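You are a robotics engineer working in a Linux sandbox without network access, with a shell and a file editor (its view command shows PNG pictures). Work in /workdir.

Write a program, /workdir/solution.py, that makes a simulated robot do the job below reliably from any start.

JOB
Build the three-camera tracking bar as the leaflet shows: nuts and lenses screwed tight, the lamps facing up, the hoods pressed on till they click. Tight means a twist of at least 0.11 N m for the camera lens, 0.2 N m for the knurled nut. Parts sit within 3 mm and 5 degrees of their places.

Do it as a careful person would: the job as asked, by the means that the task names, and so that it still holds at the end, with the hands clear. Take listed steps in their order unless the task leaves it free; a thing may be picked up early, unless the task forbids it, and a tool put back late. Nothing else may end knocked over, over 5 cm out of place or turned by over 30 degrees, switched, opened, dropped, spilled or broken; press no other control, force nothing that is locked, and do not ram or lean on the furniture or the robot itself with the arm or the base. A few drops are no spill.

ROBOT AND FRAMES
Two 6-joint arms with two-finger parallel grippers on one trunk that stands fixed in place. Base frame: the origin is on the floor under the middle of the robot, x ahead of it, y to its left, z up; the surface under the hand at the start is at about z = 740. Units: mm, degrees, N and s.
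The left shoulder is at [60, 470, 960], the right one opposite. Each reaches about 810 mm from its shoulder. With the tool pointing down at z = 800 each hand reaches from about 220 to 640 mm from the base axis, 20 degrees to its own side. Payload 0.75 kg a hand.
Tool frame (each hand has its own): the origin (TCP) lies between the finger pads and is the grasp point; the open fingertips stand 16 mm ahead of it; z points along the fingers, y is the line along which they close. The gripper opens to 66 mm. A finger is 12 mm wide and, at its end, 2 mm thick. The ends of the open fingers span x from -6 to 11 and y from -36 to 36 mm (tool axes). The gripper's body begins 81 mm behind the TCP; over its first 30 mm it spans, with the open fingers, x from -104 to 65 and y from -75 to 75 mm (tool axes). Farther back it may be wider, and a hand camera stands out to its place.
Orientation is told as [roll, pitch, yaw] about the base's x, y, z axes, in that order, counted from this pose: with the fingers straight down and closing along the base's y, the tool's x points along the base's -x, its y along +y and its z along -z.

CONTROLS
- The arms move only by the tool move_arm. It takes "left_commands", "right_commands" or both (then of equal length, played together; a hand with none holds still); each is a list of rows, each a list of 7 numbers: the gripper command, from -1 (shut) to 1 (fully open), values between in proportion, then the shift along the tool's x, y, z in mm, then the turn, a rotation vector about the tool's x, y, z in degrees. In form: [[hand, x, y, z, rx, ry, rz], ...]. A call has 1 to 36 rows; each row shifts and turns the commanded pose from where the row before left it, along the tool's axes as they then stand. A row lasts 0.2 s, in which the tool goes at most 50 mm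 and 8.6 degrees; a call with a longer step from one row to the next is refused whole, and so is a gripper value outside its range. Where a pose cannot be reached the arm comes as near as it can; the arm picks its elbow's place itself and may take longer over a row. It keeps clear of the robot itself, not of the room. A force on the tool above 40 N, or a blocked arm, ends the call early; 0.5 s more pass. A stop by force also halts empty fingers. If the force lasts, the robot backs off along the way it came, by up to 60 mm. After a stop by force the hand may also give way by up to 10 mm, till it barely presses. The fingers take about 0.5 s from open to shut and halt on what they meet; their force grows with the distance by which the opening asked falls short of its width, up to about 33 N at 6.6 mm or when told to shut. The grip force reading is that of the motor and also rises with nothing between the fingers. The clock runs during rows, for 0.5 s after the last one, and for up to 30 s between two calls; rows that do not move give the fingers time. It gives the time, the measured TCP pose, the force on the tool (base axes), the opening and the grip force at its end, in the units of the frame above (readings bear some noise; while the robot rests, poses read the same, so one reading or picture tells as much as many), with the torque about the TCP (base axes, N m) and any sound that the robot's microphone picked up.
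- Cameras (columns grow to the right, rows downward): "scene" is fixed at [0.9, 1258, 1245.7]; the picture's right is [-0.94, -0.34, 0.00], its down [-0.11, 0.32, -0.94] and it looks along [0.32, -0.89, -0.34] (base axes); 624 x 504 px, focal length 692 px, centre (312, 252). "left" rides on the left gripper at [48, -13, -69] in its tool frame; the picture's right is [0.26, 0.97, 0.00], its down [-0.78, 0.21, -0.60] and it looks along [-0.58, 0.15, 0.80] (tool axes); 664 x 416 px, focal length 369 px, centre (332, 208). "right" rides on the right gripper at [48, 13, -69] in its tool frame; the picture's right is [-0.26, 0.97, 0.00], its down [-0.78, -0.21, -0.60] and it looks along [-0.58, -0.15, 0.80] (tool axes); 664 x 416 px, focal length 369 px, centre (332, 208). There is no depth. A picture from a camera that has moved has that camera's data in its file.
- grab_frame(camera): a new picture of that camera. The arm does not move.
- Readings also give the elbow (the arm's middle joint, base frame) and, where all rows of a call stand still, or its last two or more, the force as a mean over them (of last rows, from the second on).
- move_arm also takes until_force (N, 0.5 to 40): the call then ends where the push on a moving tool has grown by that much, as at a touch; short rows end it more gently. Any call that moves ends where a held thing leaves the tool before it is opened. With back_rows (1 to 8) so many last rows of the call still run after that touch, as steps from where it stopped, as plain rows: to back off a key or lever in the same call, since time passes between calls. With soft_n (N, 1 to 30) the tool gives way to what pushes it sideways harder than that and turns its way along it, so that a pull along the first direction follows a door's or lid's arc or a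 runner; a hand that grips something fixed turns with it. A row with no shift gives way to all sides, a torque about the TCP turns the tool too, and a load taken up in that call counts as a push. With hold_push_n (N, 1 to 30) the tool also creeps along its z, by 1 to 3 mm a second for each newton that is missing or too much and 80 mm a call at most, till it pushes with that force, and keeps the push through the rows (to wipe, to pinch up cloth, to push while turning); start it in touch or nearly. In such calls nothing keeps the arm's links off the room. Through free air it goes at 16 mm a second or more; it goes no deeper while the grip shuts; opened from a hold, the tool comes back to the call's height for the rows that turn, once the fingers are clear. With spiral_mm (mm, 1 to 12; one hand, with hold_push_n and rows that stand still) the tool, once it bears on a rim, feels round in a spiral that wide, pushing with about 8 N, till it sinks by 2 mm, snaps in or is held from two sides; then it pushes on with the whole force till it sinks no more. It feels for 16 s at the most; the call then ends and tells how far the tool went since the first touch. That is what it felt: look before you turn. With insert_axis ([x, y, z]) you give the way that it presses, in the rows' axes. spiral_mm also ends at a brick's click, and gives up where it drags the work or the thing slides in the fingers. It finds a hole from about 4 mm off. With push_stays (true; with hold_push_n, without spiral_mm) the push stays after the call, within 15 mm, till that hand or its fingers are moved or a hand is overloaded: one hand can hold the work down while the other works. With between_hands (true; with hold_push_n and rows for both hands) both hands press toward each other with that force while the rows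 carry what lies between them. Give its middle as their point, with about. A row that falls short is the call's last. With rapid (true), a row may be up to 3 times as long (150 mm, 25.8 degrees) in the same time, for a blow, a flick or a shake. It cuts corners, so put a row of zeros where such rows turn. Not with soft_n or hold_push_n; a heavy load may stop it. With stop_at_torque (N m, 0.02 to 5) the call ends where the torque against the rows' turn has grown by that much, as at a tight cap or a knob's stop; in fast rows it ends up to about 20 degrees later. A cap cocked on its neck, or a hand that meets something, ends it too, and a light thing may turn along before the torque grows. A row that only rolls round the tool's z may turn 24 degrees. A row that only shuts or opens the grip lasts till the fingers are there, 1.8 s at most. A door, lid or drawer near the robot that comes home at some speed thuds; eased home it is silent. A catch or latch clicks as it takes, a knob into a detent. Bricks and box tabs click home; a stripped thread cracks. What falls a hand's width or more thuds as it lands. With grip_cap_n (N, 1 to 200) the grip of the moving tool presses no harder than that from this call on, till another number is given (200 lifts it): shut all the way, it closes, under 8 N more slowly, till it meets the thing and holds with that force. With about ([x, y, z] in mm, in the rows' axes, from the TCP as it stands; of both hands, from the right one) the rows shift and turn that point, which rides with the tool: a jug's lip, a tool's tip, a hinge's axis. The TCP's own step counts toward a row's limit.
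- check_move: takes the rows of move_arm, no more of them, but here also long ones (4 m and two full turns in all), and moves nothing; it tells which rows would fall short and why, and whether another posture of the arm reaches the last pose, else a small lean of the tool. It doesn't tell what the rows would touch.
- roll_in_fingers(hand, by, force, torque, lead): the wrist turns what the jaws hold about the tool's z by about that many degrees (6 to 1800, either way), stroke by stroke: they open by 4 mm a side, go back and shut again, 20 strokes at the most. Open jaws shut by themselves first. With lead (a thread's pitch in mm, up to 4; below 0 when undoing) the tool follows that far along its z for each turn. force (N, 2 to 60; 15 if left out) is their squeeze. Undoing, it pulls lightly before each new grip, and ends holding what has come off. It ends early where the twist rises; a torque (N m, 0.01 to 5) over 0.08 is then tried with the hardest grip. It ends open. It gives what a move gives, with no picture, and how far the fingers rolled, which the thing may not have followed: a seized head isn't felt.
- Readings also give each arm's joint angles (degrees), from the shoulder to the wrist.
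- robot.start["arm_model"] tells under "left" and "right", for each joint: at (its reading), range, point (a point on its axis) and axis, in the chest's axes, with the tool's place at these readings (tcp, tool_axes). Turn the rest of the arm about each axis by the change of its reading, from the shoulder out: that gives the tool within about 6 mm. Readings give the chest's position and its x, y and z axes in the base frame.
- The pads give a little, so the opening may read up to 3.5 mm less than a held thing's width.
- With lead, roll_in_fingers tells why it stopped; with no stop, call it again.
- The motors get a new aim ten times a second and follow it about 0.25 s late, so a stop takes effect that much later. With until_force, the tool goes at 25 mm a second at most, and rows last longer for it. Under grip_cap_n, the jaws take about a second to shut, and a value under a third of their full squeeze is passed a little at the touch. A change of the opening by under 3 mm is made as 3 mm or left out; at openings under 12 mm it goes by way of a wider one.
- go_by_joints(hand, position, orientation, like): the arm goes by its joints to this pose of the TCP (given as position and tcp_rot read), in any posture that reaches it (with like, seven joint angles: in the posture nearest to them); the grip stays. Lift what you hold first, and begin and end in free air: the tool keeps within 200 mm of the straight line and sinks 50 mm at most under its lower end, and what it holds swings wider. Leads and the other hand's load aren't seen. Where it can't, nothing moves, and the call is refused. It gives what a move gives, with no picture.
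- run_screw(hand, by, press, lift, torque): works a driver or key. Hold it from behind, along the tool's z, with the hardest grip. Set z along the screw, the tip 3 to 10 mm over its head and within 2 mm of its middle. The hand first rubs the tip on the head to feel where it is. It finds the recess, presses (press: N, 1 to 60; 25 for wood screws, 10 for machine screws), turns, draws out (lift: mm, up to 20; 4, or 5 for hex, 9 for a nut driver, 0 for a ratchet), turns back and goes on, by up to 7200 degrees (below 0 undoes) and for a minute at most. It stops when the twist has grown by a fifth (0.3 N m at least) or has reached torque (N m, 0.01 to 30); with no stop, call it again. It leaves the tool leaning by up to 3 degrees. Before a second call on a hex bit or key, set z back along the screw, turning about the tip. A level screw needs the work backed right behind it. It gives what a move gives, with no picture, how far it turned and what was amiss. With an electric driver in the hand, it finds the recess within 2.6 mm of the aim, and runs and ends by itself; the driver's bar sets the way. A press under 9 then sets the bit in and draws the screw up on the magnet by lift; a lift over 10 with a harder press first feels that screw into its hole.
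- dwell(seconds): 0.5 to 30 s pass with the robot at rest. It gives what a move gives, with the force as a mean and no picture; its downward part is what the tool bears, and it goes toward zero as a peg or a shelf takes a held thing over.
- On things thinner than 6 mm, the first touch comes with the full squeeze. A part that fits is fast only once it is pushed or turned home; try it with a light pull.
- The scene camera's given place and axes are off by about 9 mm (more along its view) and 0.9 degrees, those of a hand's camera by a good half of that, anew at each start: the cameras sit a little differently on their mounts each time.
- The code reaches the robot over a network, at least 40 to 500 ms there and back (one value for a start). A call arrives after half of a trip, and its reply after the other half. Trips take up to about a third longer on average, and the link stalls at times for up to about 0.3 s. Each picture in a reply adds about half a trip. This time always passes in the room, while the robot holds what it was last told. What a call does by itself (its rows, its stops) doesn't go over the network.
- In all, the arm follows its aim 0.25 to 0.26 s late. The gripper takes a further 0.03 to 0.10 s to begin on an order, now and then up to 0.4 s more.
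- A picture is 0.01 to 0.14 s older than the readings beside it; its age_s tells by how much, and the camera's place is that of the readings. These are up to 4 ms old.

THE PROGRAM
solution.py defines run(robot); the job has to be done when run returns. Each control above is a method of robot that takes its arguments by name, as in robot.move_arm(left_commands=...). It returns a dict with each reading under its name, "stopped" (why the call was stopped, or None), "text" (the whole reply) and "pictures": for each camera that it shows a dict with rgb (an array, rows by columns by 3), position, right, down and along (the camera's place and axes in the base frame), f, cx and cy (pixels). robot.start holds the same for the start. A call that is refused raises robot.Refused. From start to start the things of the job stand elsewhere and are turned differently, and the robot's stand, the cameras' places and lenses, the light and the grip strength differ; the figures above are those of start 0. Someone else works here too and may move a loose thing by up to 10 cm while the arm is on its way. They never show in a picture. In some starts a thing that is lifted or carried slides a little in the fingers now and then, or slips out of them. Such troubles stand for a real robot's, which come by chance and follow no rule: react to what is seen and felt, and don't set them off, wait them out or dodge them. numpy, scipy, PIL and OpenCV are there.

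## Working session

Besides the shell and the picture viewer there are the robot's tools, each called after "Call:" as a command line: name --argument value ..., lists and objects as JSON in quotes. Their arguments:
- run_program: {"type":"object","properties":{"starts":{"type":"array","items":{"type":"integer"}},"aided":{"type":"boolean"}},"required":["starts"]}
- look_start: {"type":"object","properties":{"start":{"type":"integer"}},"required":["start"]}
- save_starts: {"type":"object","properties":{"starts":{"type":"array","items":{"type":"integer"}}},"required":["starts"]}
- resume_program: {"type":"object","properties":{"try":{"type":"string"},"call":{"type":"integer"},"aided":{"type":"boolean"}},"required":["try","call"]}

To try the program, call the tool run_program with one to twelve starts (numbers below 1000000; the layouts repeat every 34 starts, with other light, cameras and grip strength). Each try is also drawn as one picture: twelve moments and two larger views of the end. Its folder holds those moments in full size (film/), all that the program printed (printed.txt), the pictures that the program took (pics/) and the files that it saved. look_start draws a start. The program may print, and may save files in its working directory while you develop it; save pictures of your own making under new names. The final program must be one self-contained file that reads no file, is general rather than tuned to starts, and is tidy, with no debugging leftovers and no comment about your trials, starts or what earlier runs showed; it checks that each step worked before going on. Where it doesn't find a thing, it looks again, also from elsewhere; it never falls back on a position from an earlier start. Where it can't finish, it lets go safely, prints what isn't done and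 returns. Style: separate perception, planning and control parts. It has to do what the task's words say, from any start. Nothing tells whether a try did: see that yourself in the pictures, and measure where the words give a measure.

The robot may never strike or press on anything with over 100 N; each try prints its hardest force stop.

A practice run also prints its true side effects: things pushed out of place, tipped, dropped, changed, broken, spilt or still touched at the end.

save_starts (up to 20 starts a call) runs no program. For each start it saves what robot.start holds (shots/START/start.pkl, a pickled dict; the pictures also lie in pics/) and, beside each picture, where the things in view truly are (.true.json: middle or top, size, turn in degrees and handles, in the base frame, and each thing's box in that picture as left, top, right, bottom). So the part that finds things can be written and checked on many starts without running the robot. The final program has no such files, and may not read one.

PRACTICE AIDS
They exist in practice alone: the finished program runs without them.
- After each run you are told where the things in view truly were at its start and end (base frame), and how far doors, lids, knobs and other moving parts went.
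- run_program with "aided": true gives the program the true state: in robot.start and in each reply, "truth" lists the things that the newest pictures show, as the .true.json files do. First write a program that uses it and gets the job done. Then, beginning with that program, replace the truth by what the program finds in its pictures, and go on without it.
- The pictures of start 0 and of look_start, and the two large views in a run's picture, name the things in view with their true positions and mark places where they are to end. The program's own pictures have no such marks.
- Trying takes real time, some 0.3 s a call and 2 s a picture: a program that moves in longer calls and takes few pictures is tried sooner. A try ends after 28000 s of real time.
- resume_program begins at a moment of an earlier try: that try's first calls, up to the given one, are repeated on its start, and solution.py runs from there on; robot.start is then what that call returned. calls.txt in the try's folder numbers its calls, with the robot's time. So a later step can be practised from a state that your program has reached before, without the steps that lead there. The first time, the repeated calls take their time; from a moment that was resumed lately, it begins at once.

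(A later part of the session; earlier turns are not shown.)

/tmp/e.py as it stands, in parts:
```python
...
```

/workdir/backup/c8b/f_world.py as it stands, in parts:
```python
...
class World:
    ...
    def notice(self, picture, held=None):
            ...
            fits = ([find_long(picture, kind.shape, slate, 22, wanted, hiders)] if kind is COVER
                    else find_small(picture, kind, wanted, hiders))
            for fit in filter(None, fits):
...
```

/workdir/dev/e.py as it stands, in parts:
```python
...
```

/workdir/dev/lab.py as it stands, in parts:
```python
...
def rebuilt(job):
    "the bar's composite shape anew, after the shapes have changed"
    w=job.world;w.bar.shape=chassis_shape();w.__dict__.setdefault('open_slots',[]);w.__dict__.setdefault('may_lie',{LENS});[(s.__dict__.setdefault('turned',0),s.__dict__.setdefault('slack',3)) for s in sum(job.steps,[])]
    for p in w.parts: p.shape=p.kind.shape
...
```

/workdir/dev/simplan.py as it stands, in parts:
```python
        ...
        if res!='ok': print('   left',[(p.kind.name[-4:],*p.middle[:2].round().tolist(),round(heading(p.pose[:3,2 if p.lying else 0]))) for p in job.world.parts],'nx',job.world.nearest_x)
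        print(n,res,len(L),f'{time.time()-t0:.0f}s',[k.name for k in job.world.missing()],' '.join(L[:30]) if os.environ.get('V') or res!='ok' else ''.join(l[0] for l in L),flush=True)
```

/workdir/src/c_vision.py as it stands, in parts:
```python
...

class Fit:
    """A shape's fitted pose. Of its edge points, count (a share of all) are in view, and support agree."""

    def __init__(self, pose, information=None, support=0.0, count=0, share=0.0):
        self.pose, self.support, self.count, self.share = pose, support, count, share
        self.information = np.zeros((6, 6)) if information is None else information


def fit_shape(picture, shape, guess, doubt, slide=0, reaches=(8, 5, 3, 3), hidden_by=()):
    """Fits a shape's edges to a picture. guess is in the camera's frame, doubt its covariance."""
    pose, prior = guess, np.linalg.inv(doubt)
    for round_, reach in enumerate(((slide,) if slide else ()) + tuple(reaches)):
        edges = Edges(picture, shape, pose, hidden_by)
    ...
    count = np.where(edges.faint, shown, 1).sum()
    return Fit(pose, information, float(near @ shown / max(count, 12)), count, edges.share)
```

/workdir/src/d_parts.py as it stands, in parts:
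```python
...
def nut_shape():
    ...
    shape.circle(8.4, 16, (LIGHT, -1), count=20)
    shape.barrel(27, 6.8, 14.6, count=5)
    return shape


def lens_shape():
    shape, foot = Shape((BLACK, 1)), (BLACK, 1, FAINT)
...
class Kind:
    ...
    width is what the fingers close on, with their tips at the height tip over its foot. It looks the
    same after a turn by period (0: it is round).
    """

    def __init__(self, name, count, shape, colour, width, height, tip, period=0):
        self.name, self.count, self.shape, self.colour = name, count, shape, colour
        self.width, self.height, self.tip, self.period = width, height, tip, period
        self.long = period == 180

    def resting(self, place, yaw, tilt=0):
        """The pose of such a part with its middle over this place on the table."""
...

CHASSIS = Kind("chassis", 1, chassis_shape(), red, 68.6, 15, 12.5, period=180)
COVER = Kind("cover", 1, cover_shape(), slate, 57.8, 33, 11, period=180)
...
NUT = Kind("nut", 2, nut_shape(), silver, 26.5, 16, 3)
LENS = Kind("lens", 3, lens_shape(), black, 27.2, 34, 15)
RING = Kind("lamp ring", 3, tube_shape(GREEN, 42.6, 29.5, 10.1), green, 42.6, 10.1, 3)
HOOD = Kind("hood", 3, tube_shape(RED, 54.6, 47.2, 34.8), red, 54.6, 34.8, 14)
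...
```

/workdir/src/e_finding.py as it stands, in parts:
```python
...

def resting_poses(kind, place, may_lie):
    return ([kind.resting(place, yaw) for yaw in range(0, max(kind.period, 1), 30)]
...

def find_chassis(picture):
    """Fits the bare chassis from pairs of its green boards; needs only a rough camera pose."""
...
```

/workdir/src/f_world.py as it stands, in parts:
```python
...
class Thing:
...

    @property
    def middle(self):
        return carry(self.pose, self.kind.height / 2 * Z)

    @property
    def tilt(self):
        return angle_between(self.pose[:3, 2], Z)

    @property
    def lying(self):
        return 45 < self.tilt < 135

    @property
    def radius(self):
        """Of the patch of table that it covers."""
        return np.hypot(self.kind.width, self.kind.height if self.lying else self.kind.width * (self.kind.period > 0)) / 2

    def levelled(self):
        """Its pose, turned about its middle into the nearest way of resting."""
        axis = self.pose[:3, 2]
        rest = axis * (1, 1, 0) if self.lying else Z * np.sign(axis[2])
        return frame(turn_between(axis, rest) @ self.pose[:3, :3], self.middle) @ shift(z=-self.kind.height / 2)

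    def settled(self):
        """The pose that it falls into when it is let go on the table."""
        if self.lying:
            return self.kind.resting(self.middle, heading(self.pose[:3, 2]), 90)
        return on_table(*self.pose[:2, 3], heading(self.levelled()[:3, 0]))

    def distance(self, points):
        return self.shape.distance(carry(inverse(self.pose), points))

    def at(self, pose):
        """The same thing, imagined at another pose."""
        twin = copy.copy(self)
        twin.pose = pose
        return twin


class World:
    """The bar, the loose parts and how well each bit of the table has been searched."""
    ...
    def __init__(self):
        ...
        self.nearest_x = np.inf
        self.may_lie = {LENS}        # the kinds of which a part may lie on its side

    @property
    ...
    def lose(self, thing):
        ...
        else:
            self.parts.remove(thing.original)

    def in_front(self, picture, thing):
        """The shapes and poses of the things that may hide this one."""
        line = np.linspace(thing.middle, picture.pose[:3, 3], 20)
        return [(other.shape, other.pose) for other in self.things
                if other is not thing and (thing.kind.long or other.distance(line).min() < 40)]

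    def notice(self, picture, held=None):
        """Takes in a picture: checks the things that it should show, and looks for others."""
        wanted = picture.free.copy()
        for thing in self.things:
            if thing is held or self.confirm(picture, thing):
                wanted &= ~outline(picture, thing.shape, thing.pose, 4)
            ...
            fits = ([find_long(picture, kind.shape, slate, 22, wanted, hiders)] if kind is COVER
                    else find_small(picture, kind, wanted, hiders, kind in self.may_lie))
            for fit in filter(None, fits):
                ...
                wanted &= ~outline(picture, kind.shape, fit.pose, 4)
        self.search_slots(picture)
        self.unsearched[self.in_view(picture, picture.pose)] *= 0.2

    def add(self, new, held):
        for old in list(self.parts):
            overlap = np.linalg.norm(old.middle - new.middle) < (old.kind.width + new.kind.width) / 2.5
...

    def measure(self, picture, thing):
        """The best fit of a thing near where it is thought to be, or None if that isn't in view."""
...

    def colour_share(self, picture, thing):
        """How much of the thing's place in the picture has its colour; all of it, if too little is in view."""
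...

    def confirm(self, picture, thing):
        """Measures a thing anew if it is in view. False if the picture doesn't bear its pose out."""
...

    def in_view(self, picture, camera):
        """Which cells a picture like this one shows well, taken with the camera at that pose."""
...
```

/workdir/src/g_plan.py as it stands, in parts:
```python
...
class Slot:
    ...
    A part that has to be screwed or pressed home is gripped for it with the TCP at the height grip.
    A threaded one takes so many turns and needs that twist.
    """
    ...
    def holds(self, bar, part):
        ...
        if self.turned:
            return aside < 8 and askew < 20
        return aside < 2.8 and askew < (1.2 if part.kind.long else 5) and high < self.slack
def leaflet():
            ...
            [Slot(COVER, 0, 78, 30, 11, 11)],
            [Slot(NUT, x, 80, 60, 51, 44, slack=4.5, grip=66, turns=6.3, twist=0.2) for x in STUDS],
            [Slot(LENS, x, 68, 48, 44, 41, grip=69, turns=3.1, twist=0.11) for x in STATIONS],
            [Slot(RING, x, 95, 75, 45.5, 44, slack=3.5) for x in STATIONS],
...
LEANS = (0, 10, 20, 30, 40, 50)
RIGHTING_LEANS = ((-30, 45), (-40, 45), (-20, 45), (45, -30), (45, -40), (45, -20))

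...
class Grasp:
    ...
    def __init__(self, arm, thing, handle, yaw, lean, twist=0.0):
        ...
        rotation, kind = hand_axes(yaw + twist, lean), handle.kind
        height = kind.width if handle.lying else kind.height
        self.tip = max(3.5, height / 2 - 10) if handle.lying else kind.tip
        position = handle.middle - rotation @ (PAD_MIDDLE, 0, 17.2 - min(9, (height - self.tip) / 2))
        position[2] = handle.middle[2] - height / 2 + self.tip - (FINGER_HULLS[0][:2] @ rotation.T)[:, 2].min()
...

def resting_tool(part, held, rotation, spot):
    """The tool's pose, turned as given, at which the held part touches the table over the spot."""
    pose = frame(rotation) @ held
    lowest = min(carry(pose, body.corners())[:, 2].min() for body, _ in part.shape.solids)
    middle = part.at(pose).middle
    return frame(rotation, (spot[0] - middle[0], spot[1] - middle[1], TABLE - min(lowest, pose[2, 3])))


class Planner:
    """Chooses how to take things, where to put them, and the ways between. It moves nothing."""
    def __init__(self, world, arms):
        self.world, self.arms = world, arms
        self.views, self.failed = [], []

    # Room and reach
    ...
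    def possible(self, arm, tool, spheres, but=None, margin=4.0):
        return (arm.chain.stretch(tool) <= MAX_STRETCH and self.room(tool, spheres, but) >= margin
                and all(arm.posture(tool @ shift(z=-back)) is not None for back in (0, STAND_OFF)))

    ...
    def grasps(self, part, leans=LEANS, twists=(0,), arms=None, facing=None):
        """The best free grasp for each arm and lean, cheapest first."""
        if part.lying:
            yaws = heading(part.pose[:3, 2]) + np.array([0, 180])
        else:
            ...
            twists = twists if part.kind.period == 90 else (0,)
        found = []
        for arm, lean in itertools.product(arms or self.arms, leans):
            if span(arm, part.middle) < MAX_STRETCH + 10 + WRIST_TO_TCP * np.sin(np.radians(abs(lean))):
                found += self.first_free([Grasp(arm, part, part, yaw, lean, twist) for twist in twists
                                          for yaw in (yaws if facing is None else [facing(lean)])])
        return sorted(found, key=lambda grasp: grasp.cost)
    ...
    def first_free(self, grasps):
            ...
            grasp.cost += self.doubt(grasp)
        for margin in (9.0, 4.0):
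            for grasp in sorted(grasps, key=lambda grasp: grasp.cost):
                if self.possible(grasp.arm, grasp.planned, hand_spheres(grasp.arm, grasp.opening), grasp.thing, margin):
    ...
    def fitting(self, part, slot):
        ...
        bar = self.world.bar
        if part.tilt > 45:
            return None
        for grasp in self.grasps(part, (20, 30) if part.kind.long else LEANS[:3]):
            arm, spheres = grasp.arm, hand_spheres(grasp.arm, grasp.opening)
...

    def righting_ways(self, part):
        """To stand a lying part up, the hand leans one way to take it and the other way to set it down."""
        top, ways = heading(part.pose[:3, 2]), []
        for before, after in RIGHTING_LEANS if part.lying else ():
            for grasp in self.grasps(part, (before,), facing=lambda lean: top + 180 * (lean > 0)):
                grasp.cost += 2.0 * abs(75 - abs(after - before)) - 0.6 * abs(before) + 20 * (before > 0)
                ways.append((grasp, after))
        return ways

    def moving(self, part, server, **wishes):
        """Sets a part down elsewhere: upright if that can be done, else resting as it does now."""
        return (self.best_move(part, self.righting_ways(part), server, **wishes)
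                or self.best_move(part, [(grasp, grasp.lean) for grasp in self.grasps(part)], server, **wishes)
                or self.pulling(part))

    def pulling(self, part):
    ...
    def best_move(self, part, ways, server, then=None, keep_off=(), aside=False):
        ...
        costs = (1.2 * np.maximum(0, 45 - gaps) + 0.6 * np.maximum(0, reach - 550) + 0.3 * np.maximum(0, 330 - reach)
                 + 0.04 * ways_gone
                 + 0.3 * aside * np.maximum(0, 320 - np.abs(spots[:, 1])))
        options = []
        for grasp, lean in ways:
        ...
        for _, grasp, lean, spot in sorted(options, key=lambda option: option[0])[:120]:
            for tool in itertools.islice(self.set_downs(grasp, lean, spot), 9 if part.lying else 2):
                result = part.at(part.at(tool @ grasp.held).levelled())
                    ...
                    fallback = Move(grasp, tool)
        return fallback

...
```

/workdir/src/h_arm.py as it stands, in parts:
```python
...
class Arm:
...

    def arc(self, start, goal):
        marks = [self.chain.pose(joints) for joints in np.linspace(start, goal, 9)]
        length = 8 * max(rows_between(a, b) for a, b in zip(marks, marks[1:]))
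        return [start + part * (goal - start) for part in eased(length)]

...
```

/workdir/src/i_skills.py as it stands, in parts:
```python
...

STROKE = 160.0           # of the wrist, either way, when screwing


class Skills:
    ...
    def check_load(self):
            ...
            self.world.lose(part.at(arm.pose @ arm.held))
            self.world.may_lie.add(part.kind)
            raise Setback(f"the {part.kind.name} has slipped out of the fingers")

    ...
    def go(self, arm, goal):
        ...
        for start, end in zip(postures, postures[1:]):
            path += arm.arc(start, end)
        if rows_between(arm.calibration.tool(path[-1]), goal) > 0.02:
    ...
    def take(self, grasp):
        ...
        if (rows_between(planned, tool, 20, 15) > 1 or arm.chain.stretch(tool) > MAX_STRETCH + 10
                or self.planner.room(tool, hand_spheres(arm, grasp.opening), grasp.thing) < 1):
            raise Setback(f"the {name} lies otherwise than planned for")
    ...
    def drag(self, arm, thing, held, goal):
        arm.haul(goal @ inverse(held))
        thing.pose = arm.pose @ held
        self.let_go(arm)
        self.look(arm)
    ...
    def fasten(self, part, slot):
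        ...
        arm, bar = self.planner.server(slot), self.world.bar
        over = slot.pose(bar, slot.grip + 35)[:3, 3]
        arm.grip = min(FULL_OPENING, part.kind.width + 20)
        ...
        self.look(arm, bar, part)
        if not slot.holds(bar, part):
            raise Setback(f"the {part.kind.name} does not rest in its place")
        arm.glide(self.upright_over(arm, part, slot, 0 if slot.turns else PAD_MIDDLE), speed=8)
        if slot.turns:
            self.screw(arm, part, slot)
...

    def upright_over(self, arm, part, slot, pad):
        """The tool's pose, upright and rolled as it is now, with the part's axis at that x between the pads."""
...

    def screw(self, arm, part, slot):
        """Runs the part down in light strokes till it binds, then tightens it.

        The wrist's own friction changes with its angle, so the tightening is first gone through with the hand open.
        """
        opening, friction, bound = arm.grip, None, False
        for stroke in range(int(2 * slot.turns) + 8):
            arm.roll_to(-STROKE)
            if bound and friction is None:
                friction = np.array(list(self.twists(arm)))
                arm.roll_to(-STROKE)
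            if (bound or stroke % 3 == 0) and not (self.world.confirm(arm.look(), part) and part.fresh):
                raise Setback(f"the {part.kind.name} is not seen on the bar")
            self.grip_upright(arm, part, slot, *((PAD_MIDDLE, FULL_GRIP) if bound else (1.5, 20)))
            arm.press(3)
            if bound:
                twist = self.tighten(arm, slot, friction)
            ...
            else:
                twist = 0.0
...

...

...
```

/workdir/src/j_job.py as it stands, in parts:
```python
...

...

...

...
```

View /workdir/view/m.png

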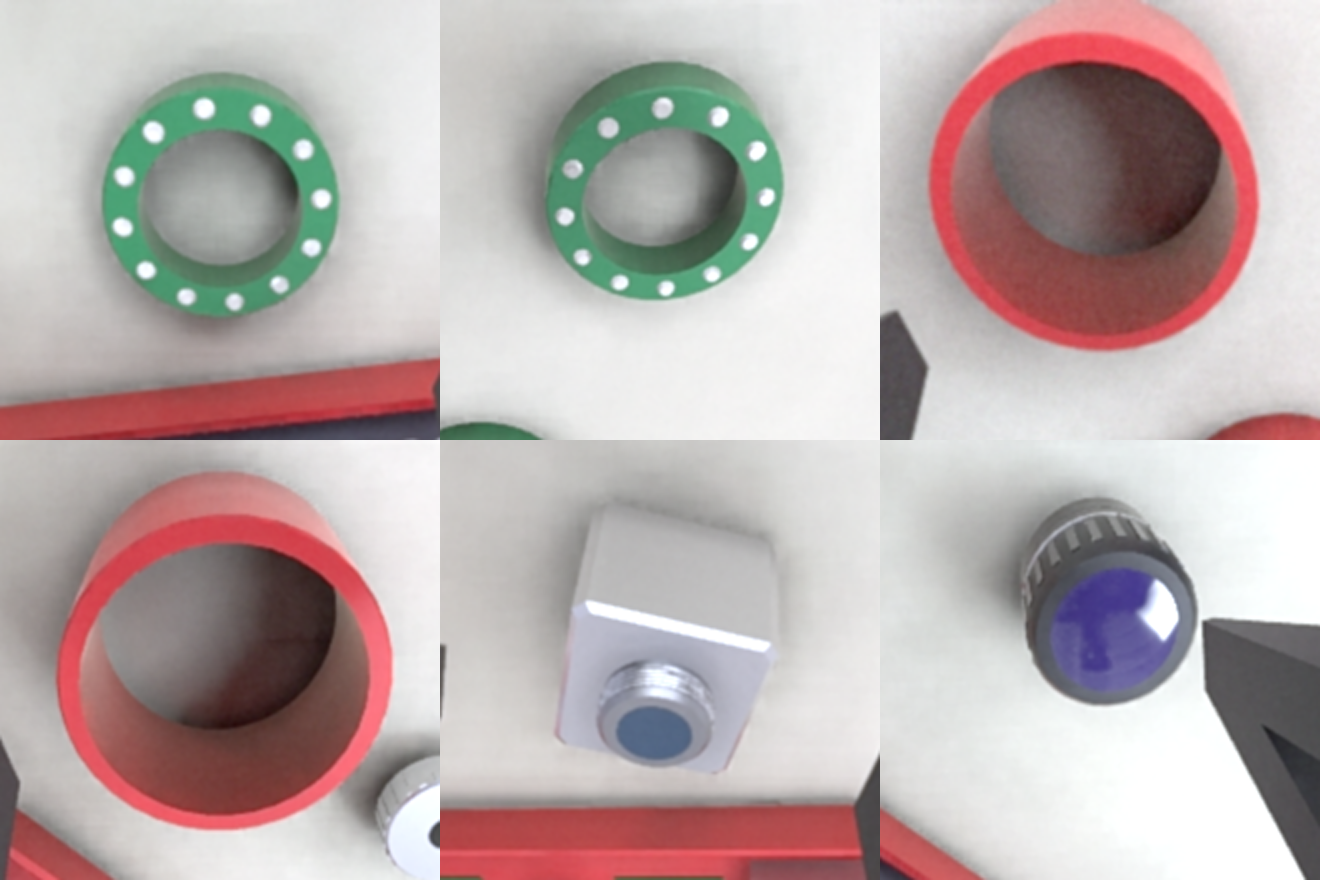

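```bash
cd /workdir
cd dev && python - <<'E'
from e import *
# ---- vision
sub('c_vision.py','''    def distance(self, points):
        return np.min([body.distance(points) for body, _ in self.solids], axis=0)
''','''    def distance(self, points):
        return np.min([body.distance(points) for body, _ in self.solids], axis=0)

    def depth(self, points):
        """How far points lie inside its material."""
        return np.max([np.min([-body.distance(points)] + [hole.distance(points) for hole in holes], axis=0)
                       for body, holes in self.solids], axis=0)

    def lowest(self, pose):
        return min(carry(pose, body.corners())[:, 2].min() for body, _ in self.solids)
''')
cut('c_vision.py','class Fit:','def fit_shape','''class Fit:
    """A shape's fitted pose. Of its edge points, count (a share of all) are in view, and support agree.

    ends tells how well each point in view on the ends of a long thing agrees.
    """

    def __init__(self, pose, information=None, support=0.0, count=0, share=0.0, ends=()):
        self.pose, self.support, self.count, self.share, self.ends = pose, support, count, share, ends
        self.information = np.zeros((6, 6)) if information is None else information


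''')
sub('c_vision.py','''    return Fit(pose, information, float(near @ shown / max(count, 12)), count, edges.share)''',
'''    ends = (near * shown)[(np.abs(edges.points[:, 0]) > 204.5) & (edges.faint == 0)]
    return Fit(pose, information, float(near @ shown / max(count, 12)), count, edges.share, ends)''')
# ---- parts
sub('d_parts.py','''    shape.barrel(27, 6.8, 14.6, count=5)
''','''    shape.barrel(27, 6.8, 14.6, count=5)
    shape.solid(Cylinder(18, 0, 5.8))
    shape.circle(18, 0, (ANY, 1, FAINT), slope=1, outline=(ANY, 1, FAINT), count=28)
    shape.circle(8.4, 0, (LIGHT, -1), count=20)
''')
cut('d_parts.py','    def resting(self','CHASSIS = Kind','''    def resting(self, place, rotation, floor=TABLE):
        """The pose of such a part, turned like this, that touches the floor with its middle over this place."""
        pose = frame(rotation) @ shift(z=-self.height / 2)
        return moved(pose, (*place[:2], floor - self.shape.lowest(pose)))

    def flipped(self, pose):
        """A pose with top and foot exchanged."""
        return pose @ frame(turn_about(Y, 180), self.height * Z)

    def attitudes(self, tilts):
        """Rotations that sample the ways in which it can have these tilts."""
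        return [turn_about(Z, yaw) @ turn_about(Y, tilt) for tilt in tilts
                for yaw in (range(0, 360, 45) if tilt % 180 else range(0, max(self.period, 1), 30))]


''')
# ---- finding
cut('e_finding.py','def resting_poses','def find_chassis','''def lamps(picture, pose):
    """1 if a ring at this pose shows lamps on its top, -1 if it lacks them, 0 if its top is not in view."""
    points = carry(pose, [18 * level(angle) + 10.5 * Z for angle in range(0, 360, 3)])
    pixels = picture.pixels_of(points).clip(-9, 9999)
    pixels = pixels[picture.usable(pixels)]
    if len(pixels) < 50 or angle_between(picture.pose[:3, 3] - pose[:3, 3], pose[:3, 2]) > 72:
        return 0
    light = picture.sample(pixels[None])[0, :, LIGHT]
    peaks = light - ndimage.grey_opening(light, 9, mode="wrap")
    return 1 if np.mean(peaks > 0.15 * np.percentile(light, 25)) > 0.2 else -1


def merit(picture, kind, fit):
    """For choosing between fits of a part."""
    return fit.support * fit.count ** 0.25 * (1 + 0.2 * lamps(picture, fit.pose) if kind is RING else 1)


def patches(picture, kind, mask, floor):
    """The pixel, place and mask of each patch that is about as large as a part of this kind on that floor."""
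    for middle, area, patch in blobs(mask, 40):
        place = picture.on_plane(middle, floor + kind.height * (0.85 if kind.colour is silver else 0.5))
        distance = np.linalg.norm(place - picture.pose[:3, 3])
        if over_table(place) and distance < 520 and 0.2 < area * (distance / picture.f / kind.width) ** 2 < 3.5:
            yield middle, place, patch


def stands_out(picture, kind, fit, patch, wanted):
    """Whether a fit covers its patch and has bare table around it."""
    inside = outline(picture, kind.shape, fit.pose, 2)
    around = grown(inside, 10) & ~inside & wanted
    return inside[patch].mean() > 0.7 and bare(picture)[around].sum() >= 0.6 * around.sum()


def find_small(picture, kind, wanted, hidden_by):
    """Fits a part of this kind, resting on the table as such parts do, to each patch of its colour."""
    for _, place, patch in patches(picture, kind, kind.colour(picture) & wanted, TABLE):
        fit = max((sight(picture, kind.shape, kind.resting(place, rotation), spread((8, 8, 2), (0.4, 0.4, 25)),
                         slide=14, hidden_by=hidden_by) for rotation in kind.attitudes(kind.tilts)),
                  key=lambda fit: merit(picture, kind, fit) * min(fit.share, 0.7))
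        if fit.support > GOOD_SUPPORT and fit.share > 0.6 and stands_out(picture, kind, fit, patch, wanted):
            yield fit


def tumbled_fits(picture, kind, pixel, floor, hidden_by):
    """Fits of a part that shows at this pixel and touches that floor, from all attitudes."""
    for rotation in kind.attitudes((0, 45, 90) if kind is HOOD else (0, 45, 90, 135, 180)):
        rise = carry(kind.resting(Z, rotation, floor), kind.height / 2 * Z)[2]
        yield sight(picture, kind.shape, kind.resting(picture.on_plane(pixel, rise), rotation, floor),
                    spread((8, 8, 5), (15, 15, 25)), slide=12, hidden_by=hidden_by, reaches=(10, 8, 5, 3, 3))


def find_long(picture, shape, colour, height, wanted, hidden_by):
    """Fits the cover or the bar to a long patch of its colour, of which one end must be in view."""
    length, fits = np.ptp(shape.points[:, 0]), []
    for _, _, patch in blobs(colour(picture) & wanted, 1500):
        points = picture.on_plane(np.argwhere(patch)[::5, ::-1], TABLE + height)
        if over_table(points).mean() < 0.8:
            continue
        middle, sides, angle = cv2.minAreaRect(np.float32(points[:, :2]))
        pose = on_table(*middle, 90 + wrap(angle + 90 * (sides[1] > sides[0]) - 90, 180))
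        for end in (-1, 1) if 130 < max(sides) < length + 90 else ():
            fits.append(sight(picture, shape, pose @ shift(x=end * (length - max(sides)) / 2),
                              spread((12, 12, 2), (0.4, 0.4, 6)), slide=20, hidden_by=hidden_by,
                              reaches=(12, 8, 5, 3, 3)))
    fits = [fit for fit in fits if fit.support > 0.82 and fit.share > 0.4 and sum(fit.ends) > 5 + len(fit.ends) / 2]
    return max(fits, key=lambda fit: fit.support ** 3 * fit.share, default=None)


''')
sub('d_parts.py','''    same after a turn by period (0: it is round).
    """

    def __init__(self, name, count, shape, colour, width, height, tip, period=0):
        self.name, self.count, self.shape, self.colour = name, count, shape, colour
        self.width, self.height, self.tip, self.period = width, height, tip, period
''','''    same after a turn by period (0: it is round). It is first sought resting with one of the tilts.
    """

    def __init__(self, name, count, shape, colour, width, height, tip, period=0, tilts=(0,)):
        self.name, self.count, self.shape, self.colour = name, count, shape, colour
        self.width, self.height, self.tip, self.period, self.tilts = width, height, tip, period, tilts
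''')
sub('d_parts.py','black, 27.2, 34, 15)','black, 27.2, 34, 15, tilts=(0, 90, 180))')
sub('d_parts.py','green, 42.6, 10.1, 3)','green, 42.6, 10.1, 3, tilts=(0, 180))')
# ---- world
cut('f_world.py','    @property\n    def radius','    def distance(self, points)','''    @property
    def radius(self):
        """Of the patch of table that it covers."""
        return np.hypot(self.kind.width, self.kind.height if self.lying else self.kind.width * (self.kind.period > 0)) / 2

    @property
    def fall(self):
        """The turn that would lay it flat on the side that is nearest to facing down."""
        down = -self.pose[2, :3]
        side = (1, 1, 0) if self.lying and not self.kind.period else np.abs(down) == np.abs(down).max()
        return turn_between(self.pose[:3, :3] @ (down * side), -Z)

    @property
    def askew(self):
        """Whether it is propped up, not flat on a side."""
        return angle_between(self.fall[:, 2], Z) > 9

    @property
    def upright(self):
        return self.tilt < 45 and not self.askew

    def levelled(self):
        """Its pose, turned about its middle to rest flat, unless it is askew."""
        if self.askew:
            return self.pose
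        return frame(self.fall @ self.pose[:3, :3], self.middle) @ shift(z=-self.kind.height / 2)

    def settled(self):
        """The pose that it falls into when it is let go on the table."""
        return self.kind.resting(self.middle, self.fall @ self.pose[:3, :3])

''')
sub('f_world.py','''        self.may_lie = {LENS}        # the kinds of which a part may lie on its side
''','''        self.disturbed = set()       # the kinds of which a part has been lost, and may rest in any way
''')
sub('f_world.py','''        else:
            self.parts.remove(thing.original)
''','''        else:
            self.parts.remove(thing.original)
            self.disturbed.add(thing.kind)

    def place(self, thing, pose, held=None):
        """Notes a thing's new pose. What rests on the bar goes along with it."""
        for part in self.parts if thing is self.bar else ():
            if part is not held and part.shape.lowest(part.pose) > TABLE + 7 and thing.distance(part.middle[None]) < 25:
                part.pose = pose @ inverse(thing.pose) @ part.pose
        thing.pose = pose
''')
sub('f_world.py','if thing is held or self.confirm(picture, thing):','if thing is held or self.confirm(picture, thing, held):')
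sub('f_world.py','find_small(picture, kind, wanted, hiders, kind in self.may_lie))','find_small(picture, kind, wanted, hiders))')
sub('f_world.py','''        self.search_slots(picture)
''','''        self.search_slots(picture)
        for kind in SMALL_KINDS:
            if kind in self.disturbed and kind in self.missing() and self.bar.pose is not None:
                self.search_widely(picture, kind, wanted, held)
''')
cut('f_world.py','    def measure(self','    def colour_share','''    def search_widely(self, picture, kind, wanted, held):
        """Looks for a lost part that has tumbled, or has come to rest on the bar."""
        bar, hiders = self.bar, [(thing.shape, thing.pose) for thing in self.things]
        mask = kind.colour(picture) & picture.free & ~(slate(picture) & (kind is LENS))
        for part in self.parts + [Thing(slot.kind, slot.pose(bar, slot.seat)) for slot in self.fitted]:
            if part.kind.colour is kind.colour:
                mask &= ~outline(picture, part.shape, part.pose, 3)
        mask, found = grown(~grown(~mask, 2), 2), []
        for floor in TABLE + np.array([0, 46, 64] if self.fitted_count(COVER) else [0, 15, 32]):
            for pixel, place, patch in patches(picture, kind, mask, floor):
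                if floor == TABLE or bar.distance(place[None]) < kind.width:
                    found += [fit for fit in tumbled_fits(picture, kind, pixel, floor, hiders)
                              if fit.support > 0.8 and fit.share > 0.5 and self.could_be(Thing(kind, fit.pose))
                              and stands_out(picture, kind, fit, patch, wanted)]
        if found:
            fit = max(found, key=lambda fit: merit(picture, kind, fit))
            self.add(Thing(kind, fit.pose, fit.distance), held)

    def could_be(self, part):
        """Whether a part could rest at its pose: on the table or on a long thing, and not inside that."""
        points, height = carry(part.pose, part.shape.points), part.shape.lowest(part.pose) - TABLE
        depth = max((thing.shape.depth(carry(inverse(thing.pose), points)).max()
                     for thing in self.things if thing.kind.long), default=-np.inf)
        return height > -7 and depth < 5 and (height < 7 or depth > -7)

    def measure(self, picture, thing):
        """The best fit of a thing near where it is thought to be, or None if that isn't in view."""
        kind, guess, hiders, back = thing.kind, thing.levelled(), self.in_front(picture, thing), inverse(picture.pose)
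        edges = Edges(picture, thing.shape, back @ guess, [(shape, back @ pose) for shape, pose in hiders])
        distance = thing.distance(picture.pose[None, :3, 3])
        if (len(edges.points) < 25 if kind.long else edges.share < 0.45) or distance > 480:
            return None
        if thing is self.bar:
            guess[2, 3] = TABLE
        guesses = [(guess, 0), (guess, 12)]
        if kind.long:
            guesses += [(guess @ shift(x=x), 0) for x in (-5, 5)]
        elif kind is not HOOD and (180 in kind.tilts or kind in self.disturbed):
            guesses += [(kind.flipped(guess), slide) for slide in (0, 12)]

        def likelihood(fit):
            twin = thing.at(fit.pose)
            return (merit(picture, kind, fit) * (1 - 0.006 * np.linalg.norm(twin.middle - thing.middle))
                    * (0.96 if angle_between(fit.pose[:3, 2], guess[:3, 2]) > 20 else 1) * (0.95 if twin.askew else 1))

        tilt = 6 if thing.askew else 0.4
        fits = [sight(picture, thing.shape, guess, spread((4, 4, 2), (tilt, tilt, 1.5 if kind.long else 6)),
                      slide=slide, hidden_by=hiders) for guess, slide in guesses]
        if kind in self.disturbed - {COVER} and distance < 170 and 0.4 < max(fit.support for fit in fits) < 0.8:
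            others = tumbled_fits(picture, kind, picture.pixels_of(thing.middle), thing.shape.lowest(guess), hiders)
            fits += [fit for fit in others if fit.support > 0.85 and self.could_be(thing.at(fit.pose))]
        return max(fits, key=likelihood)

''')
cut('f_world.py','    def confirm(self','    def in_view','''    def confirm(self, picture, thing, held=None):
        """Measures a thing anew if it is in view. False if the picture doesn't bear its pose out."""
        fit, thing.fresh = self.measure(picture, thing), False
        if fit is None:
            return True
        slid = thing.kind is COVER and sum(fit.ends) < 0.25 * len(fit.ends) - 4
        if fit.support > GOOD_SUPPORT and not slid:
            if fit.distance < max(250, thing.seen_from):
                self.place(thing, fit.pose, held)
                thing.seen_from, thing.fresh = fit.distance, True
            return True
        if slid or (fit.support < 0.45 and fit.count > 100 if thing.kind.long else self.colour_share(picture, thing) < 0.12):
            self.lose(thing)
        return False

''')
# ---- planning
sub('g_plan.py','grip=66, turns=6.3, twist=0.2)','grip=67.5, turns=6.0, twist=0.2)')
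sub('g_plan.py','grip=69, turns=3.1, twist=0.11)','grip=69, turns=2.9, twist=0.11)')
sub('g_plan.py','A threaded one takes so many turns and needs that twist.','A threaded one runs freely for so many turns, and then needs that twist.')
sub('g_plan.py','return aside < 8 and askew < 20','return aside < 25 and askew < 20')
sub('g_plan.py','RIGHTING_LEANS = ((-30, 45), (-40, 45), (-20, 45), (45, -30), (45, -40), (45, -20))','RIGHTING_LEANS = (-40, -30, -20, 0, 20, 45)')
sub('g_plan.py','''        height = kind.width if handle.lying else kind.height
        self.tip = max(3.5, height / 2 - 10) if handle.lying else kind.tip
''','''        height, self.tip = kind.height, kind.tip
        if handle.lying or handle.askew:
            height = 2 * (handle.middle[2] - kind.shape.lowest(handle.levelled()))
            self.tip = max(3.5, height / 2 - 10)
''')
cut('g_plan.py','def resting_tool','class Planner','''def resting_tool(part, held, rotation, spot):
    """The tool's pose, turned as given, that has the held part over the spot, and it or the fingers on the table."""
    pose = frame(rotation) @ held
    lowest = min(part.shape.lowest(pose), (FINGER_HULLS[0][:2] @ rotation[2]).min() - 1.5)
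    return frame(rotation, (*(spot - part.at(pose).middle)[:2], TABLE - lowest))


''')
sub('g_plan.py','''        self.views, self.failed = [], []
''','''        self.views, self.failed, self.used_spots = [], [], []
''')
sub('g_plan.py','''        return (arm.chain.stretch(tool) <= MAX_STRETCH and self.room(tool, spheres, but) >= margin
                and all(arm.posture(tool @ shift(z=-back)) is not None for back in (0, STAND_OFF)))''',
'''        before = tool @ shift(z=-STAND_OFF)
        return (arm.chain.stretch(tool) <= MAX_STRETCH and arm.chain.stretch(before) <= MAX_STRETCH + 10
                and self.room(tool, spheres, but) >= margin and all(arm.posture(pose) is not None for pose in (tool, before)))''')
cut('g_plan.py','''        if part.lying:
            yaws = heading''','        found = []','''        if part.kind.period:
            across = part.pose[:3, 1:2].T if part.kind.long else part.pose[:3, :2].T
            yaws = [heading(axis) + side for axis in across if abs(axis[2]) < 0.6 for side in (-90, 90)]
        elif part.lying or part.askew:
            yaws = heading(part.pose[:3, 2]) + np.array([0, 180])
        else:
            yaws, twists = range(0, 360, 15), (0,)
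''')
sub('g_plan.py','''twist) for twist in twists
                                          for yaw in (yaws if facing is None else [facing(lean)])])''','''twist) for twist in twists
                                          for yaw in yaws if facing is None or abs(wrap(yaw - facing)) < 60])''')
sub('g_plan.py','''        """The best free grasp for each arm and lean, cheapest first."""''','''        """The best free grasp for each arm and lean, cheapest first; with facing, of those that face about that way."""''')
sub('g_plan.py','''        for margin in (9.0, 4.0):
''','''        for margin in (9.0, 4.0, 1.5):
''')
sub('g_plan.py','''        if part.tilt > 45:
            return None
''','''        if not part.upright:
            return None
''')
cut('g_plan.py','    def righting_ways','    def moving(','''    def righting_ways(self, part):
        """To stand a part up, the hand leans one way to take it and the other way to set it down.

        What is left of the tilt falls away on the table. A part that is upside down is first laid on its side.
        """
        wanted, spare, ways = 90 if part.tilt > 110 else part.tilt, (0 if part.tilt > 110 else part.tilt / 6), []
        for before, after in () if part.upright else itertools.permutations(RIGHTING_LEANS, 2):
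            miss = abs(wanted - spare - abs(after - before))
            facing = heading(part.pose[:3, 2]) + 180 * (before > after) if part.askew or part.lying else None
            for grasp in self.grasps(part, (before,), facing=facing) if miss < 12 else ():
                grasp.cost += 2.0 * miss - 0.6 * abs(before) + 20 * (before > 30)
                ways.append((grasp, after))
        return ways

''')
sub('g_plan.py','''                 + 0.04 * ways_gone
                 + 0.3 * aside * np.maximum(0, 320 - np.abs(spots[:, 1])))
''','''                 + 0.04 * ways_gone + 0.4 * np.maximum(0, self.front + 50 - spots[:, 0])
                 + 0.3 * aside * np.maximum(0, 320 - np.abs(spots[:, 1]))
                 + 25 * sum(np.linalg.norm((spots - used)[:, :2], axis=1) < 45 for used in self.used_spots[:-1]))
''')
cut('g_plan.py','            for tool in itertools.islice(self.set_downs','        return fallback','''            for tool in itertools.islice(self.set_downs(grasp, lean, spot), 2 if part.upright else 9):
                result = part.at(part.at(tool @ grasp.held).settled())
                if (then is None or then(result)) if result.upright else self.righting_ways(result):
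                    return Move(grasp, tool)
                if fallback is None and (result.tilt < part.tilt - 30 or np.linalg.norm(spot - part.middle) > 60):
                    fallback = Move(grasp, tool)
''')
# ---- arm
sub('h_arm.py','''    def arc(self, start, goal):
        marks = [self.chain.pose(joints) for joints in np.linspace(start, goal, 9)]
        length = 8 * max(rows_between(a, b) for a, b in zip(marks, marks[1:]))
''','''    def arc(self, start, goal, speed):
        marks = [self.chain.pose(joints) for joints in np.linspace(start, goal, 9)]
        length = 8 * max(rows_between(a, b, speed) for a, b in zip(marks, marks[1:]))
''')
sub('i_skills.py','path += arm.arc(start, end)','path += arm.arc(start, end, CARRYING_SHIFT if arm.load else ROW_SHIFT)')
sub('i_skills.py','''STROKE = 160.0           # of the wrist, either way, when screwing
''','''STROKE = 160.0           # of the wrist, either way, when screwing
CARRYING_SHIFT = 24.0    # in one row
''')
sub('i_skills.py','''            self.world.may_lie.add(part.kind)
''','')
sub('i_skills.py','grasp.thing) < 1):','grasp.thing) < 0.5):')
sub('i_skills.py','''        thing.pose = arm.pose @ held
''','''        self.world.place(thing, arm.pose @ held)
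''')
sub('i_skills.py','over = slot.pose(bar, slot.grip + 35)[:3, 3]','over = slot.pose(bar, slot.grip + 42)[:3, 3]')
sub('i_skills.py','''        if not slot.holds(bar, part):
            raise Setback(f"the {part.kind.name} does not rest in its place")
        arm.glide(self.upright_over(arm, part, slot, 0 if slot.turns else PAD_MIDDLE), speed=8)
''','''        if np.linalg.norm((part.middle - over)[:2]) > 12 > np.linalg.norm((slot.pose(bar)[:3, 3] - over)[:2]) + 6:
            slot.turned = 0.0
        if not slot.holds(bar, part):
            raise Setback(f"the {part.kind.name} does not rest in its place")
        self.descend(arm, self.upright_over(arm, part, slot, 0 if slot.turns else PAD_MIDDLE), 30 if part.kind is HOOD else 24)
''')
sub('i_skills.py','''    def upright_over(self''','''    def descend(self, arm, tool, height):
        """Takes the open fingers down round a part, once they are well centred at that height over it."""
        arm.settle(moved(tool, height * Z), 1.5, 4)
        if np.linalg.norm(arm.gap(tool)[:2]) < 3.5:
            arm.glide(tool, speed=6)
        if np.linalg.norm(arm.gap(tool)[:3]) > 7:
            arm.glide(moved(arm.pose, 30 * Z), speed=10)
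            raise Setback("the open fingers did not get down round the part")

    def upright_over(self''')
cut('i_skills.py','    def screw(self','    def undo(self','''    def screw(self, arm, part, slot):
        """Runs the part down in light strokes, feels on for where it binds, and tightens it.

        The wrist's own friction changes with its angle, so the tightening is first gone through with the hand open.
        """
        opening, friction, bound = arm.grip, None, slot.turned > 0
        for stroke in range(int(2 * slot.turns) + 12):
            free = 360 * (slot.turns - slot.turned)
            light = free > 20 and not bound
            arm.roll_to(-STROKE)
            if bound and friction is None:
                friction = np.array(list(self.twists(arm)))
                arm.roll_to(-STROKE)
            if (bound or stroke % 3 == 0) and not (self.world.confirm(arm.look(), part) and part.fresh):
                raise Setback(f"the {part.kind.name} is not seen on the bar")
            self.grip_upright(arm, part, slot, *((1.5, 20) if light else (PAD_MIDDLE, FULL_GRIP)))
            arm.press(3)
            twist = self.tighten(arm, slot, friction) if bound else 0.0
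            if light:
                bound = arm.roll_to(min(STROKE, free - STROKE), 16, stop_at_torque=0.12)
            else:
                bound = twist > 0.5 * slot.twist + 0.03 if bound else self.feel_on(arm)
            slot.turned += (arm.roll + STROKE) / 360
            if twist > 1.2 * slot.twist:
                if slot.turned > 0.8 * slot.turns:
                    return
                self.undo(arm, part, slot, opening)
                raise Setback(f"the {part.kind.name} got tight too soon")
            arm.relax()
            arm.open_to(opening)
        raise Setback(f"the {part.kind.name} does not get tight")

    def feel_on(self, arm):
        """Rolls on in steps till the twist rises or the fingers begin to slide off. The part may then be bound."""
        width, place = arm.opening, arm.pose[:3, 3]
        for angle in range(12, 170, 12):
            if (arm.roll_to(angle - STROKE) or arm.twist > 0.27 or arm.opening < width - 2
                    or np.linalg.norm(arm.pose[:2, 3] - place[:2]) > 4):
                break
        return True

''')
# ---- job
sub('j_job.py','''        self.steps, self.views_left = leaflet(), PATIENCE
''','''        self.steps, self.views_left, self.surveys_left = leaflet(), PATIENCE, 2
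''')
sub('j_job.py','''        self.rig.clicked, self.planner.failed = False, []
''','''        self.rig.clicked, self.planner.failed, self.planner.used_spots = False, [], []
''')
sub('j_job.py','''        if move is None:
            raise Stuck("no part can be taken as the things lie")
        self.planner.failed.append(move.grasp)
        self.skills.make(move)
        self.planner.failed.pop()
''','''        if move is None:
            return self.survey_anew()
        self.planner.failed.append(move.grasp)
        self.skills.make(move)
        self.planner.failed.pop()
        self.planner.used_spots.append(move.grasp.thing.middle)

    def survey_anew(self):
        """No move seems possible, which may be a mistake of sight: forgets where the loose parts are."""
        if not self.surveys_left:
            raise Stuck("no part can be taken as the things lie")
        self.surveys_left -= 1
        for part in list(self.world.parts):
            self.world.lose(part)
''')
E
sed -i 's/^            p.pose=p.kind.resting.*$//' simplan.py; python - <<'E'
import re
s=open('/workdir/dev/simplan.py').read()
s=re.sub(r"p\.pose=p\.kind\.resting\(p\.middle,heading\(p\.pose\[:3,2\]\),90\).*","p.pose=p.settled()",s);open('/workdir/dev/simplan.py','w').write(s)
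s=open('/workdir/dev/lab.py').read()
s=s.replace("w.__dict__.setdefault('may_lie',{LENS});","w.__dict__.setdefault('disturbed',set());job.planner.__dict__.setdefault('used_spots',[]);");open('/workdir/dev/lab.py','w').write(s)
E
cd /workdir; (python dev/simplan.py $(seq 0 16) > /tmp/a.txt 2>&1 & python dev/simplan.py $(seq 17 33) > /tmp/b.txt 2>&1; wait); cat /tmp/a.txt /tmp/b.txt | cut -c1-250
```

```text
0 ok 24 4s [] IISIIIIRISRIRISISISIISII
1 ok 21 3s [] SIIIDIIIRIRIRIIIISIII
2 ok 25 4s [] DSIISIDIISIRIRIRISIIISIII
3 ok 23 4s [] RDIIIDIISISRIIRIIIISIII
4 ok 22 3s [] SDIIIIIIRIRIRISIIISIII
5 ok 28 5s [] SSDIIIDIIISRIRIDDSRISIIISIII
6 ok 25 4s [] DSIIIDIIIRISRIRISIIISISII
7 ok 22 4s [] DSIIIDIIIRIRIRIIIISIII
8 ok 23 4s [] DIIIDIISISRIRIRISIIIIII
9 ok 22 4s [] SDISIIDIIIRIRIRIIIIIII
10 ok 24 5s [] DIIIDISIISRIRIRISIIISIII
   left [('ring', 318.0, -94.0, -27), ('ring', 384.0, -413.0, 55), ('ring', 402.0, -229.0, -129), ('lens', 608.0, 289.0, -132), ('hood', 607.0, -427.0, 132), ('lens', 453.0, 369.0, -149), ('hood', 558.0, -326.0, -112), ('lens', 688.0, 326.0, -85), ('
11 STUCK no nut is found 6 1s ['nut'] S:meraL0(307,171>311,20) I:meraR0 I:meraL0 I:meraL0 D:overR10>515,-40 I:overR30
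12 ok 23 4s [] SIIIDIIIRIRISRISIIISIII
13 ok 22 4s [] DSIIIDIIIRIRIRISIIIIII
14 ok 27 5s [] SSSRSSDIIIDIIIRIIRISIIISIII
15 ok 24 4s [] DSIISIDIIIRIRIRISIIISIII
16 ok 25 6s [] SIIISDIIISRRIIRISISIISIII
17 ok 23 4s [] DIIIIIIRIRIDSRISIIISIII
18 ok 28 5s [] SDSIIIDIIIRISRIDDSRISIIISIII
19 ok 27 6s [] SSRSSDSIIIDIIIRIIRIIIISIISI
20 ok 22 3s [] DIIIDIIIRISRIRISIIIIII
21 ok 23 4s [] SSDIIIDIIIRIRRIIIIISIII
22 ok 21 3s [] IIIDIIIRIRIRISIIISIII
23 ok 28 6s [] SSDSIIIDISIIRIRISRISIIISIISI
24 ok 27 6s [] SSRDIIIDIIIISRIRISISIISISII
25 ok 22 4s [] RDIIIDIIIRIISRISIIIIII
26 ok 27 4s [] SRDSIISIDIIIRIISRISIIISIISI
27 ok 25 5s [] SSDIIIDIIIRIRISRISIIISIII
28 ok 24 5s [] SDIIIDIIIRIRIRISISIISIII
29 ok 23 3s [] IISIDIIIRISRIRISIIIIISI
30 ok 25 4s [] DSIIIDIIIRISRISRISIIIIISI
31 ok 27 5s [] SSDSIISIDIIIRIRISRISIIISIII
32 ok 24 4s [] DSIIIDIIIRIRIRIIIISISISI
   left [('ring', 425.0, -483.0, -25), ('ring', 555.0, -526.0, -44), ('ring', 343.0, -306.0, 121), ('lens', 507.0, 370.0, -101), ('hood', 527.0, -361.0, -69), ('lens', 425.0, 192.0, 20), ('hood', 727.0, -287.0, 74), ('lens', 363.0, 209.0, 77), ('hood
33 STUCK no nut is found 11 3s ['nut'] S:meraL0(379,111>428,320) D:ssisR0>437,-120 S:meraL0(428,320>338,0) I:meraR0 S:meraL0(363,380>338,0) I:meraL0 S:meraL30(639,295>338,0) I:meraR0 D:overL20>527,-40 I:overR30 I:nutR0
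```

```bash
cd /workdir/dev && python - <<'E'
from e import *
sub('i_skills.py','''        if np.linalg.norm((part.middle - over)[:2]) > 12 > np.linalg.norm((slot.pose(bar)[:3, 3] - over)[:2]) + 6:
''','''        if np.linalg.norm(part.middle[:2] - slot.pose(bar)[:2, 3]) > 8:
''')
sub('i_skills.py','''            twist = self.tighten(arm, slot, friction) if bound else 0.0
            if light:
                bound = arm.roll_to(min(STROKE, free - STROKE), 16, stop_at_torque=0.12)
            else:
                bound = twist > 0.5 * slot.twist + 0.03 if bound else self.feel_on(arm)
''','''            twist = 0.0
            if bound:
                twist = self.tighten(arm, slot, friction)
                bound = twist > 0.5 * slot.twist + 0.03
            elif light:
                bound = arm.roll_to(min(STROKE, free - STROKE), 16, stop_at_torque=0.12)
            else:
                self.feel_on(arm)
                bound = True
''')
sub('i_skills.py','''                break
        return True
''','''                return
''')
sub('i_skills.py',' slide off. The part may then be bound."""',' slide off."""')
E
cat > simdrop.py <<'E'
"planning with random drops"
from simplan import *
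import signal
def drop(s,g,rng):
    p=g.thing;k=p.kind
    for _ in range(200):
        tilt=rng.choice([90,180,52] if k is NUT else [90,0] if k is HOOD else [90,180])
        pose=k.resting(p.middle+rng.normal(0,60,3),turn_about(Z,rng.uniform(0,360))@turn_about(Y,tilt));q=p.at(pose)
        if s.j.planner.is_free(q,0.5) and s.w.nearest_x-20<q.middle[0]<680 and abs(q.middle[1])<560 and min(span(a,q.middle) for a in s.j.rig.arms)<690:
            p.pose=pose;s.log.append(f'X:{k.name[-4:]}{tilt}({q.middle[0]:.0f},{q.middle[1]:.0f})');return
for n in map(int,sys.argv[1:]):
    job=make(n%34);rng=np.random.default_rng(n);t0=time.time();res='ok';F=job.skills;mk=F.make
    def m2(m):
        if not m.drags and not m.grasp.thing.kind.long and m.slot and rng.random()<.35: drop(F,m.grasp,rng)
        else: mk(m)
    F.make=m2;job.surveys_left=0
    def alarm(*a): raise KeyboardInterrupt('time')
    signal.signal(signal.SIGALRM,alarm);signal.alarm(90)
    try: job.build()
    except (Stuck,KeyboardInterrupt) as e: res='STUCK '+str(e)
    signal.alarm(0);L=F.log
    print(n,res,len(L),f'{time.time()-t0:.0f}s',' '.join(L[-12:]) if res!='ok' else ''.join(l[0] for l in L),flush=True)
    if res!='ok':
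        job.rig.robot=None;job.skills=None;del job.search
        from k9 import plot;plot(job,f'view/s{n}.png');print('   ',[(p.kind.name[-4:],*p.middle[:2].round().tolist(),round(heading(p.pose[:3,2])),round(p.tilt)) for p in job.world.parts if not p.upright and p.kind is job.world.open_slots[0].kind])
E
cd /workdir; (python dev/simdrop.py $(seq 0 10) 12 13 14 15 16 > /tmp/a.txt 2>&1 & python dev/simdrop.py $(seq 17 32) > /tmp/b.txt 2>&1; wait); cat /tmp/a.txt /tmp/b.txt | cut -c1-420
```

```text
0 ok 32 6s IXRISIIIIRXRXSRISRIRISISISIXISII
1 ok 36 6s SIIXSRIDIXSRISIRIRIRXSRIIXISRISXRIII
2 ok 40 7s DSXSRIXSRISIDIXSRXSRISIRIRIRISIXISRISIII
3 ok 54 8s RDXSRIXIRXRXSRXSRIDIISISRXSRXSRIXSRXSRIRIIIXSRXSRISIII
4 ok 26 4s SDIIIIXISRIRIRIRISIIISIXII
5 ok 40 8s SSDIIIDIXIRISRXRIRXSRIDDSRISXSRIIISXRIII
6 ok 47 6s DSIXXSRIRIDIXXSRISRIRISRIRISXSXRIISRXRISISXSRII
7 ok 28 4s DSIIIDIXRIIRXRIRIRIIIISXRIII
8 ok 54 7s DXSRIXISRXDSRIDIISXRXSRXRXSRXRISRIRXSRIRISIXISRXSRIIII
9 ok 43 8s SDISXISRXDRXSRIDIXRXSRIIRIRXRSIRIIXXRIRIIII
10 ok 47 8s DIXISRIDISIISRXSRXSRXSRIRXSRXSRIRXRISXSRIIISIII
12 ok 36 6s SXSRIIIDIXISRXRIRIRISRXSRXRISIIISIII
13 ok 39 10s DSIIIDIXISDRXRIRIRXSRIRISIXISRISIXIXXRI
14 ok 34 7s SSSRSSDIIIDIIIRIIRISIIISXSRIIXSRXI
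15 ok 40 7s DSIISXRIDIIIRIRIRISXRIXXSRISRISXRXIXISRI
16 ok 40 8s SIIXSRXRISDIIXRISRRXRIXSRXRIRISISIISIXII
17 ok 40 6s DIXSRIXSRIIXSRIIRIRIDSRISXSRXRIIISIXISRI
18 STUCK no part can be taken as the things lie 42 8s R:ringR-20(589,-360>589,-360) X:ring180(632,-374) S:ringR-40(632,-374>604,-420) R:ringR-20(604,-420>604,-420) X:ring90(519,-451) R:ringR-30(519,-451>514,-460) I:ringR0 S:hoodR0(361,-130>334,0) X:hood90(513,37) S:hoodR10(342,-208>319,60) I:hoodL0 I:hoodR20
    [('hood', 513.0, 37.0, -21, 90)]
19 ok 32 7s SSRSSDSIIXRIDIIIRIIRIIIXSRISIISI
20 ok 36 5s DXRIXIRIDIXRIXRXSRIRISRIRISIIXSRIIII
21 STUCK no part can be taken as the things lie 43 11s S:lensR-40(552,-455>400,-460) R:lensR-30(400,-460>400,-460) X:lens90(456,-464) R:lensR-30(456,-464>505,-460) I:lensR0 X:ring90(394,63) S:ringR0(366,-364>340,0) X:ring180(360,-85) S:ringR-40(360,-85>340,160) I:ringR20 R:ringL-30(340,160>340,0) I:ringR0
    [('ring', 394.0, 63.0, 5, 90)]
22 ok 37 4s IXISRXSRXSRIDIIXRIRIRIRISIIXRXSRISIII
23 ok 41 6s SSDSIIXSRIDISIIRXSRIRISRISIXIRXSRISXRIISI
24 ok 59 9s SSRDXIIDRIDIIXSRIISRXSRXSRIRISXSRXSRISXSRXSRIISXXSXSRISIXRI
25 ok 45 7s RDXRIIIDIIXRIRXSRIXSRIRXSRISXRXSRIIXSRIXSIXII
26 ok 61 9s SRDSIXSXSRISRIDIXISRXRXSRIRXRXSRIXSRXSSRRIXRISIIXSRISIISXXSRI
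27 ok 47 9s SSDIXRIIDIXISRXRIRXSRXSRIRISRISXSRIIXRISXIXXIRI
28 ok 39 8s SDIIIDIXRXSRXRXRXSRXRIIRIRIRISISIISXIII
29 ok 50 7s XSRIISXSRIDIIXRXRIRISRXRIRISXSRIXISRXSRXRXSRIIXISI
30 ok 42 15s DSXRIIIDIIIRXSRXRXDDSRISRISRISXSIRIIIISXRI
31 ok 47 6s SSDSIXSRXRXSRISIDIIIRIRXSRXSRISRISXISRIXSRISIII
32 ok 36 5s DSXSRIIIDIIXRIRIRXSRXRIRIIIISXRIISXI
```

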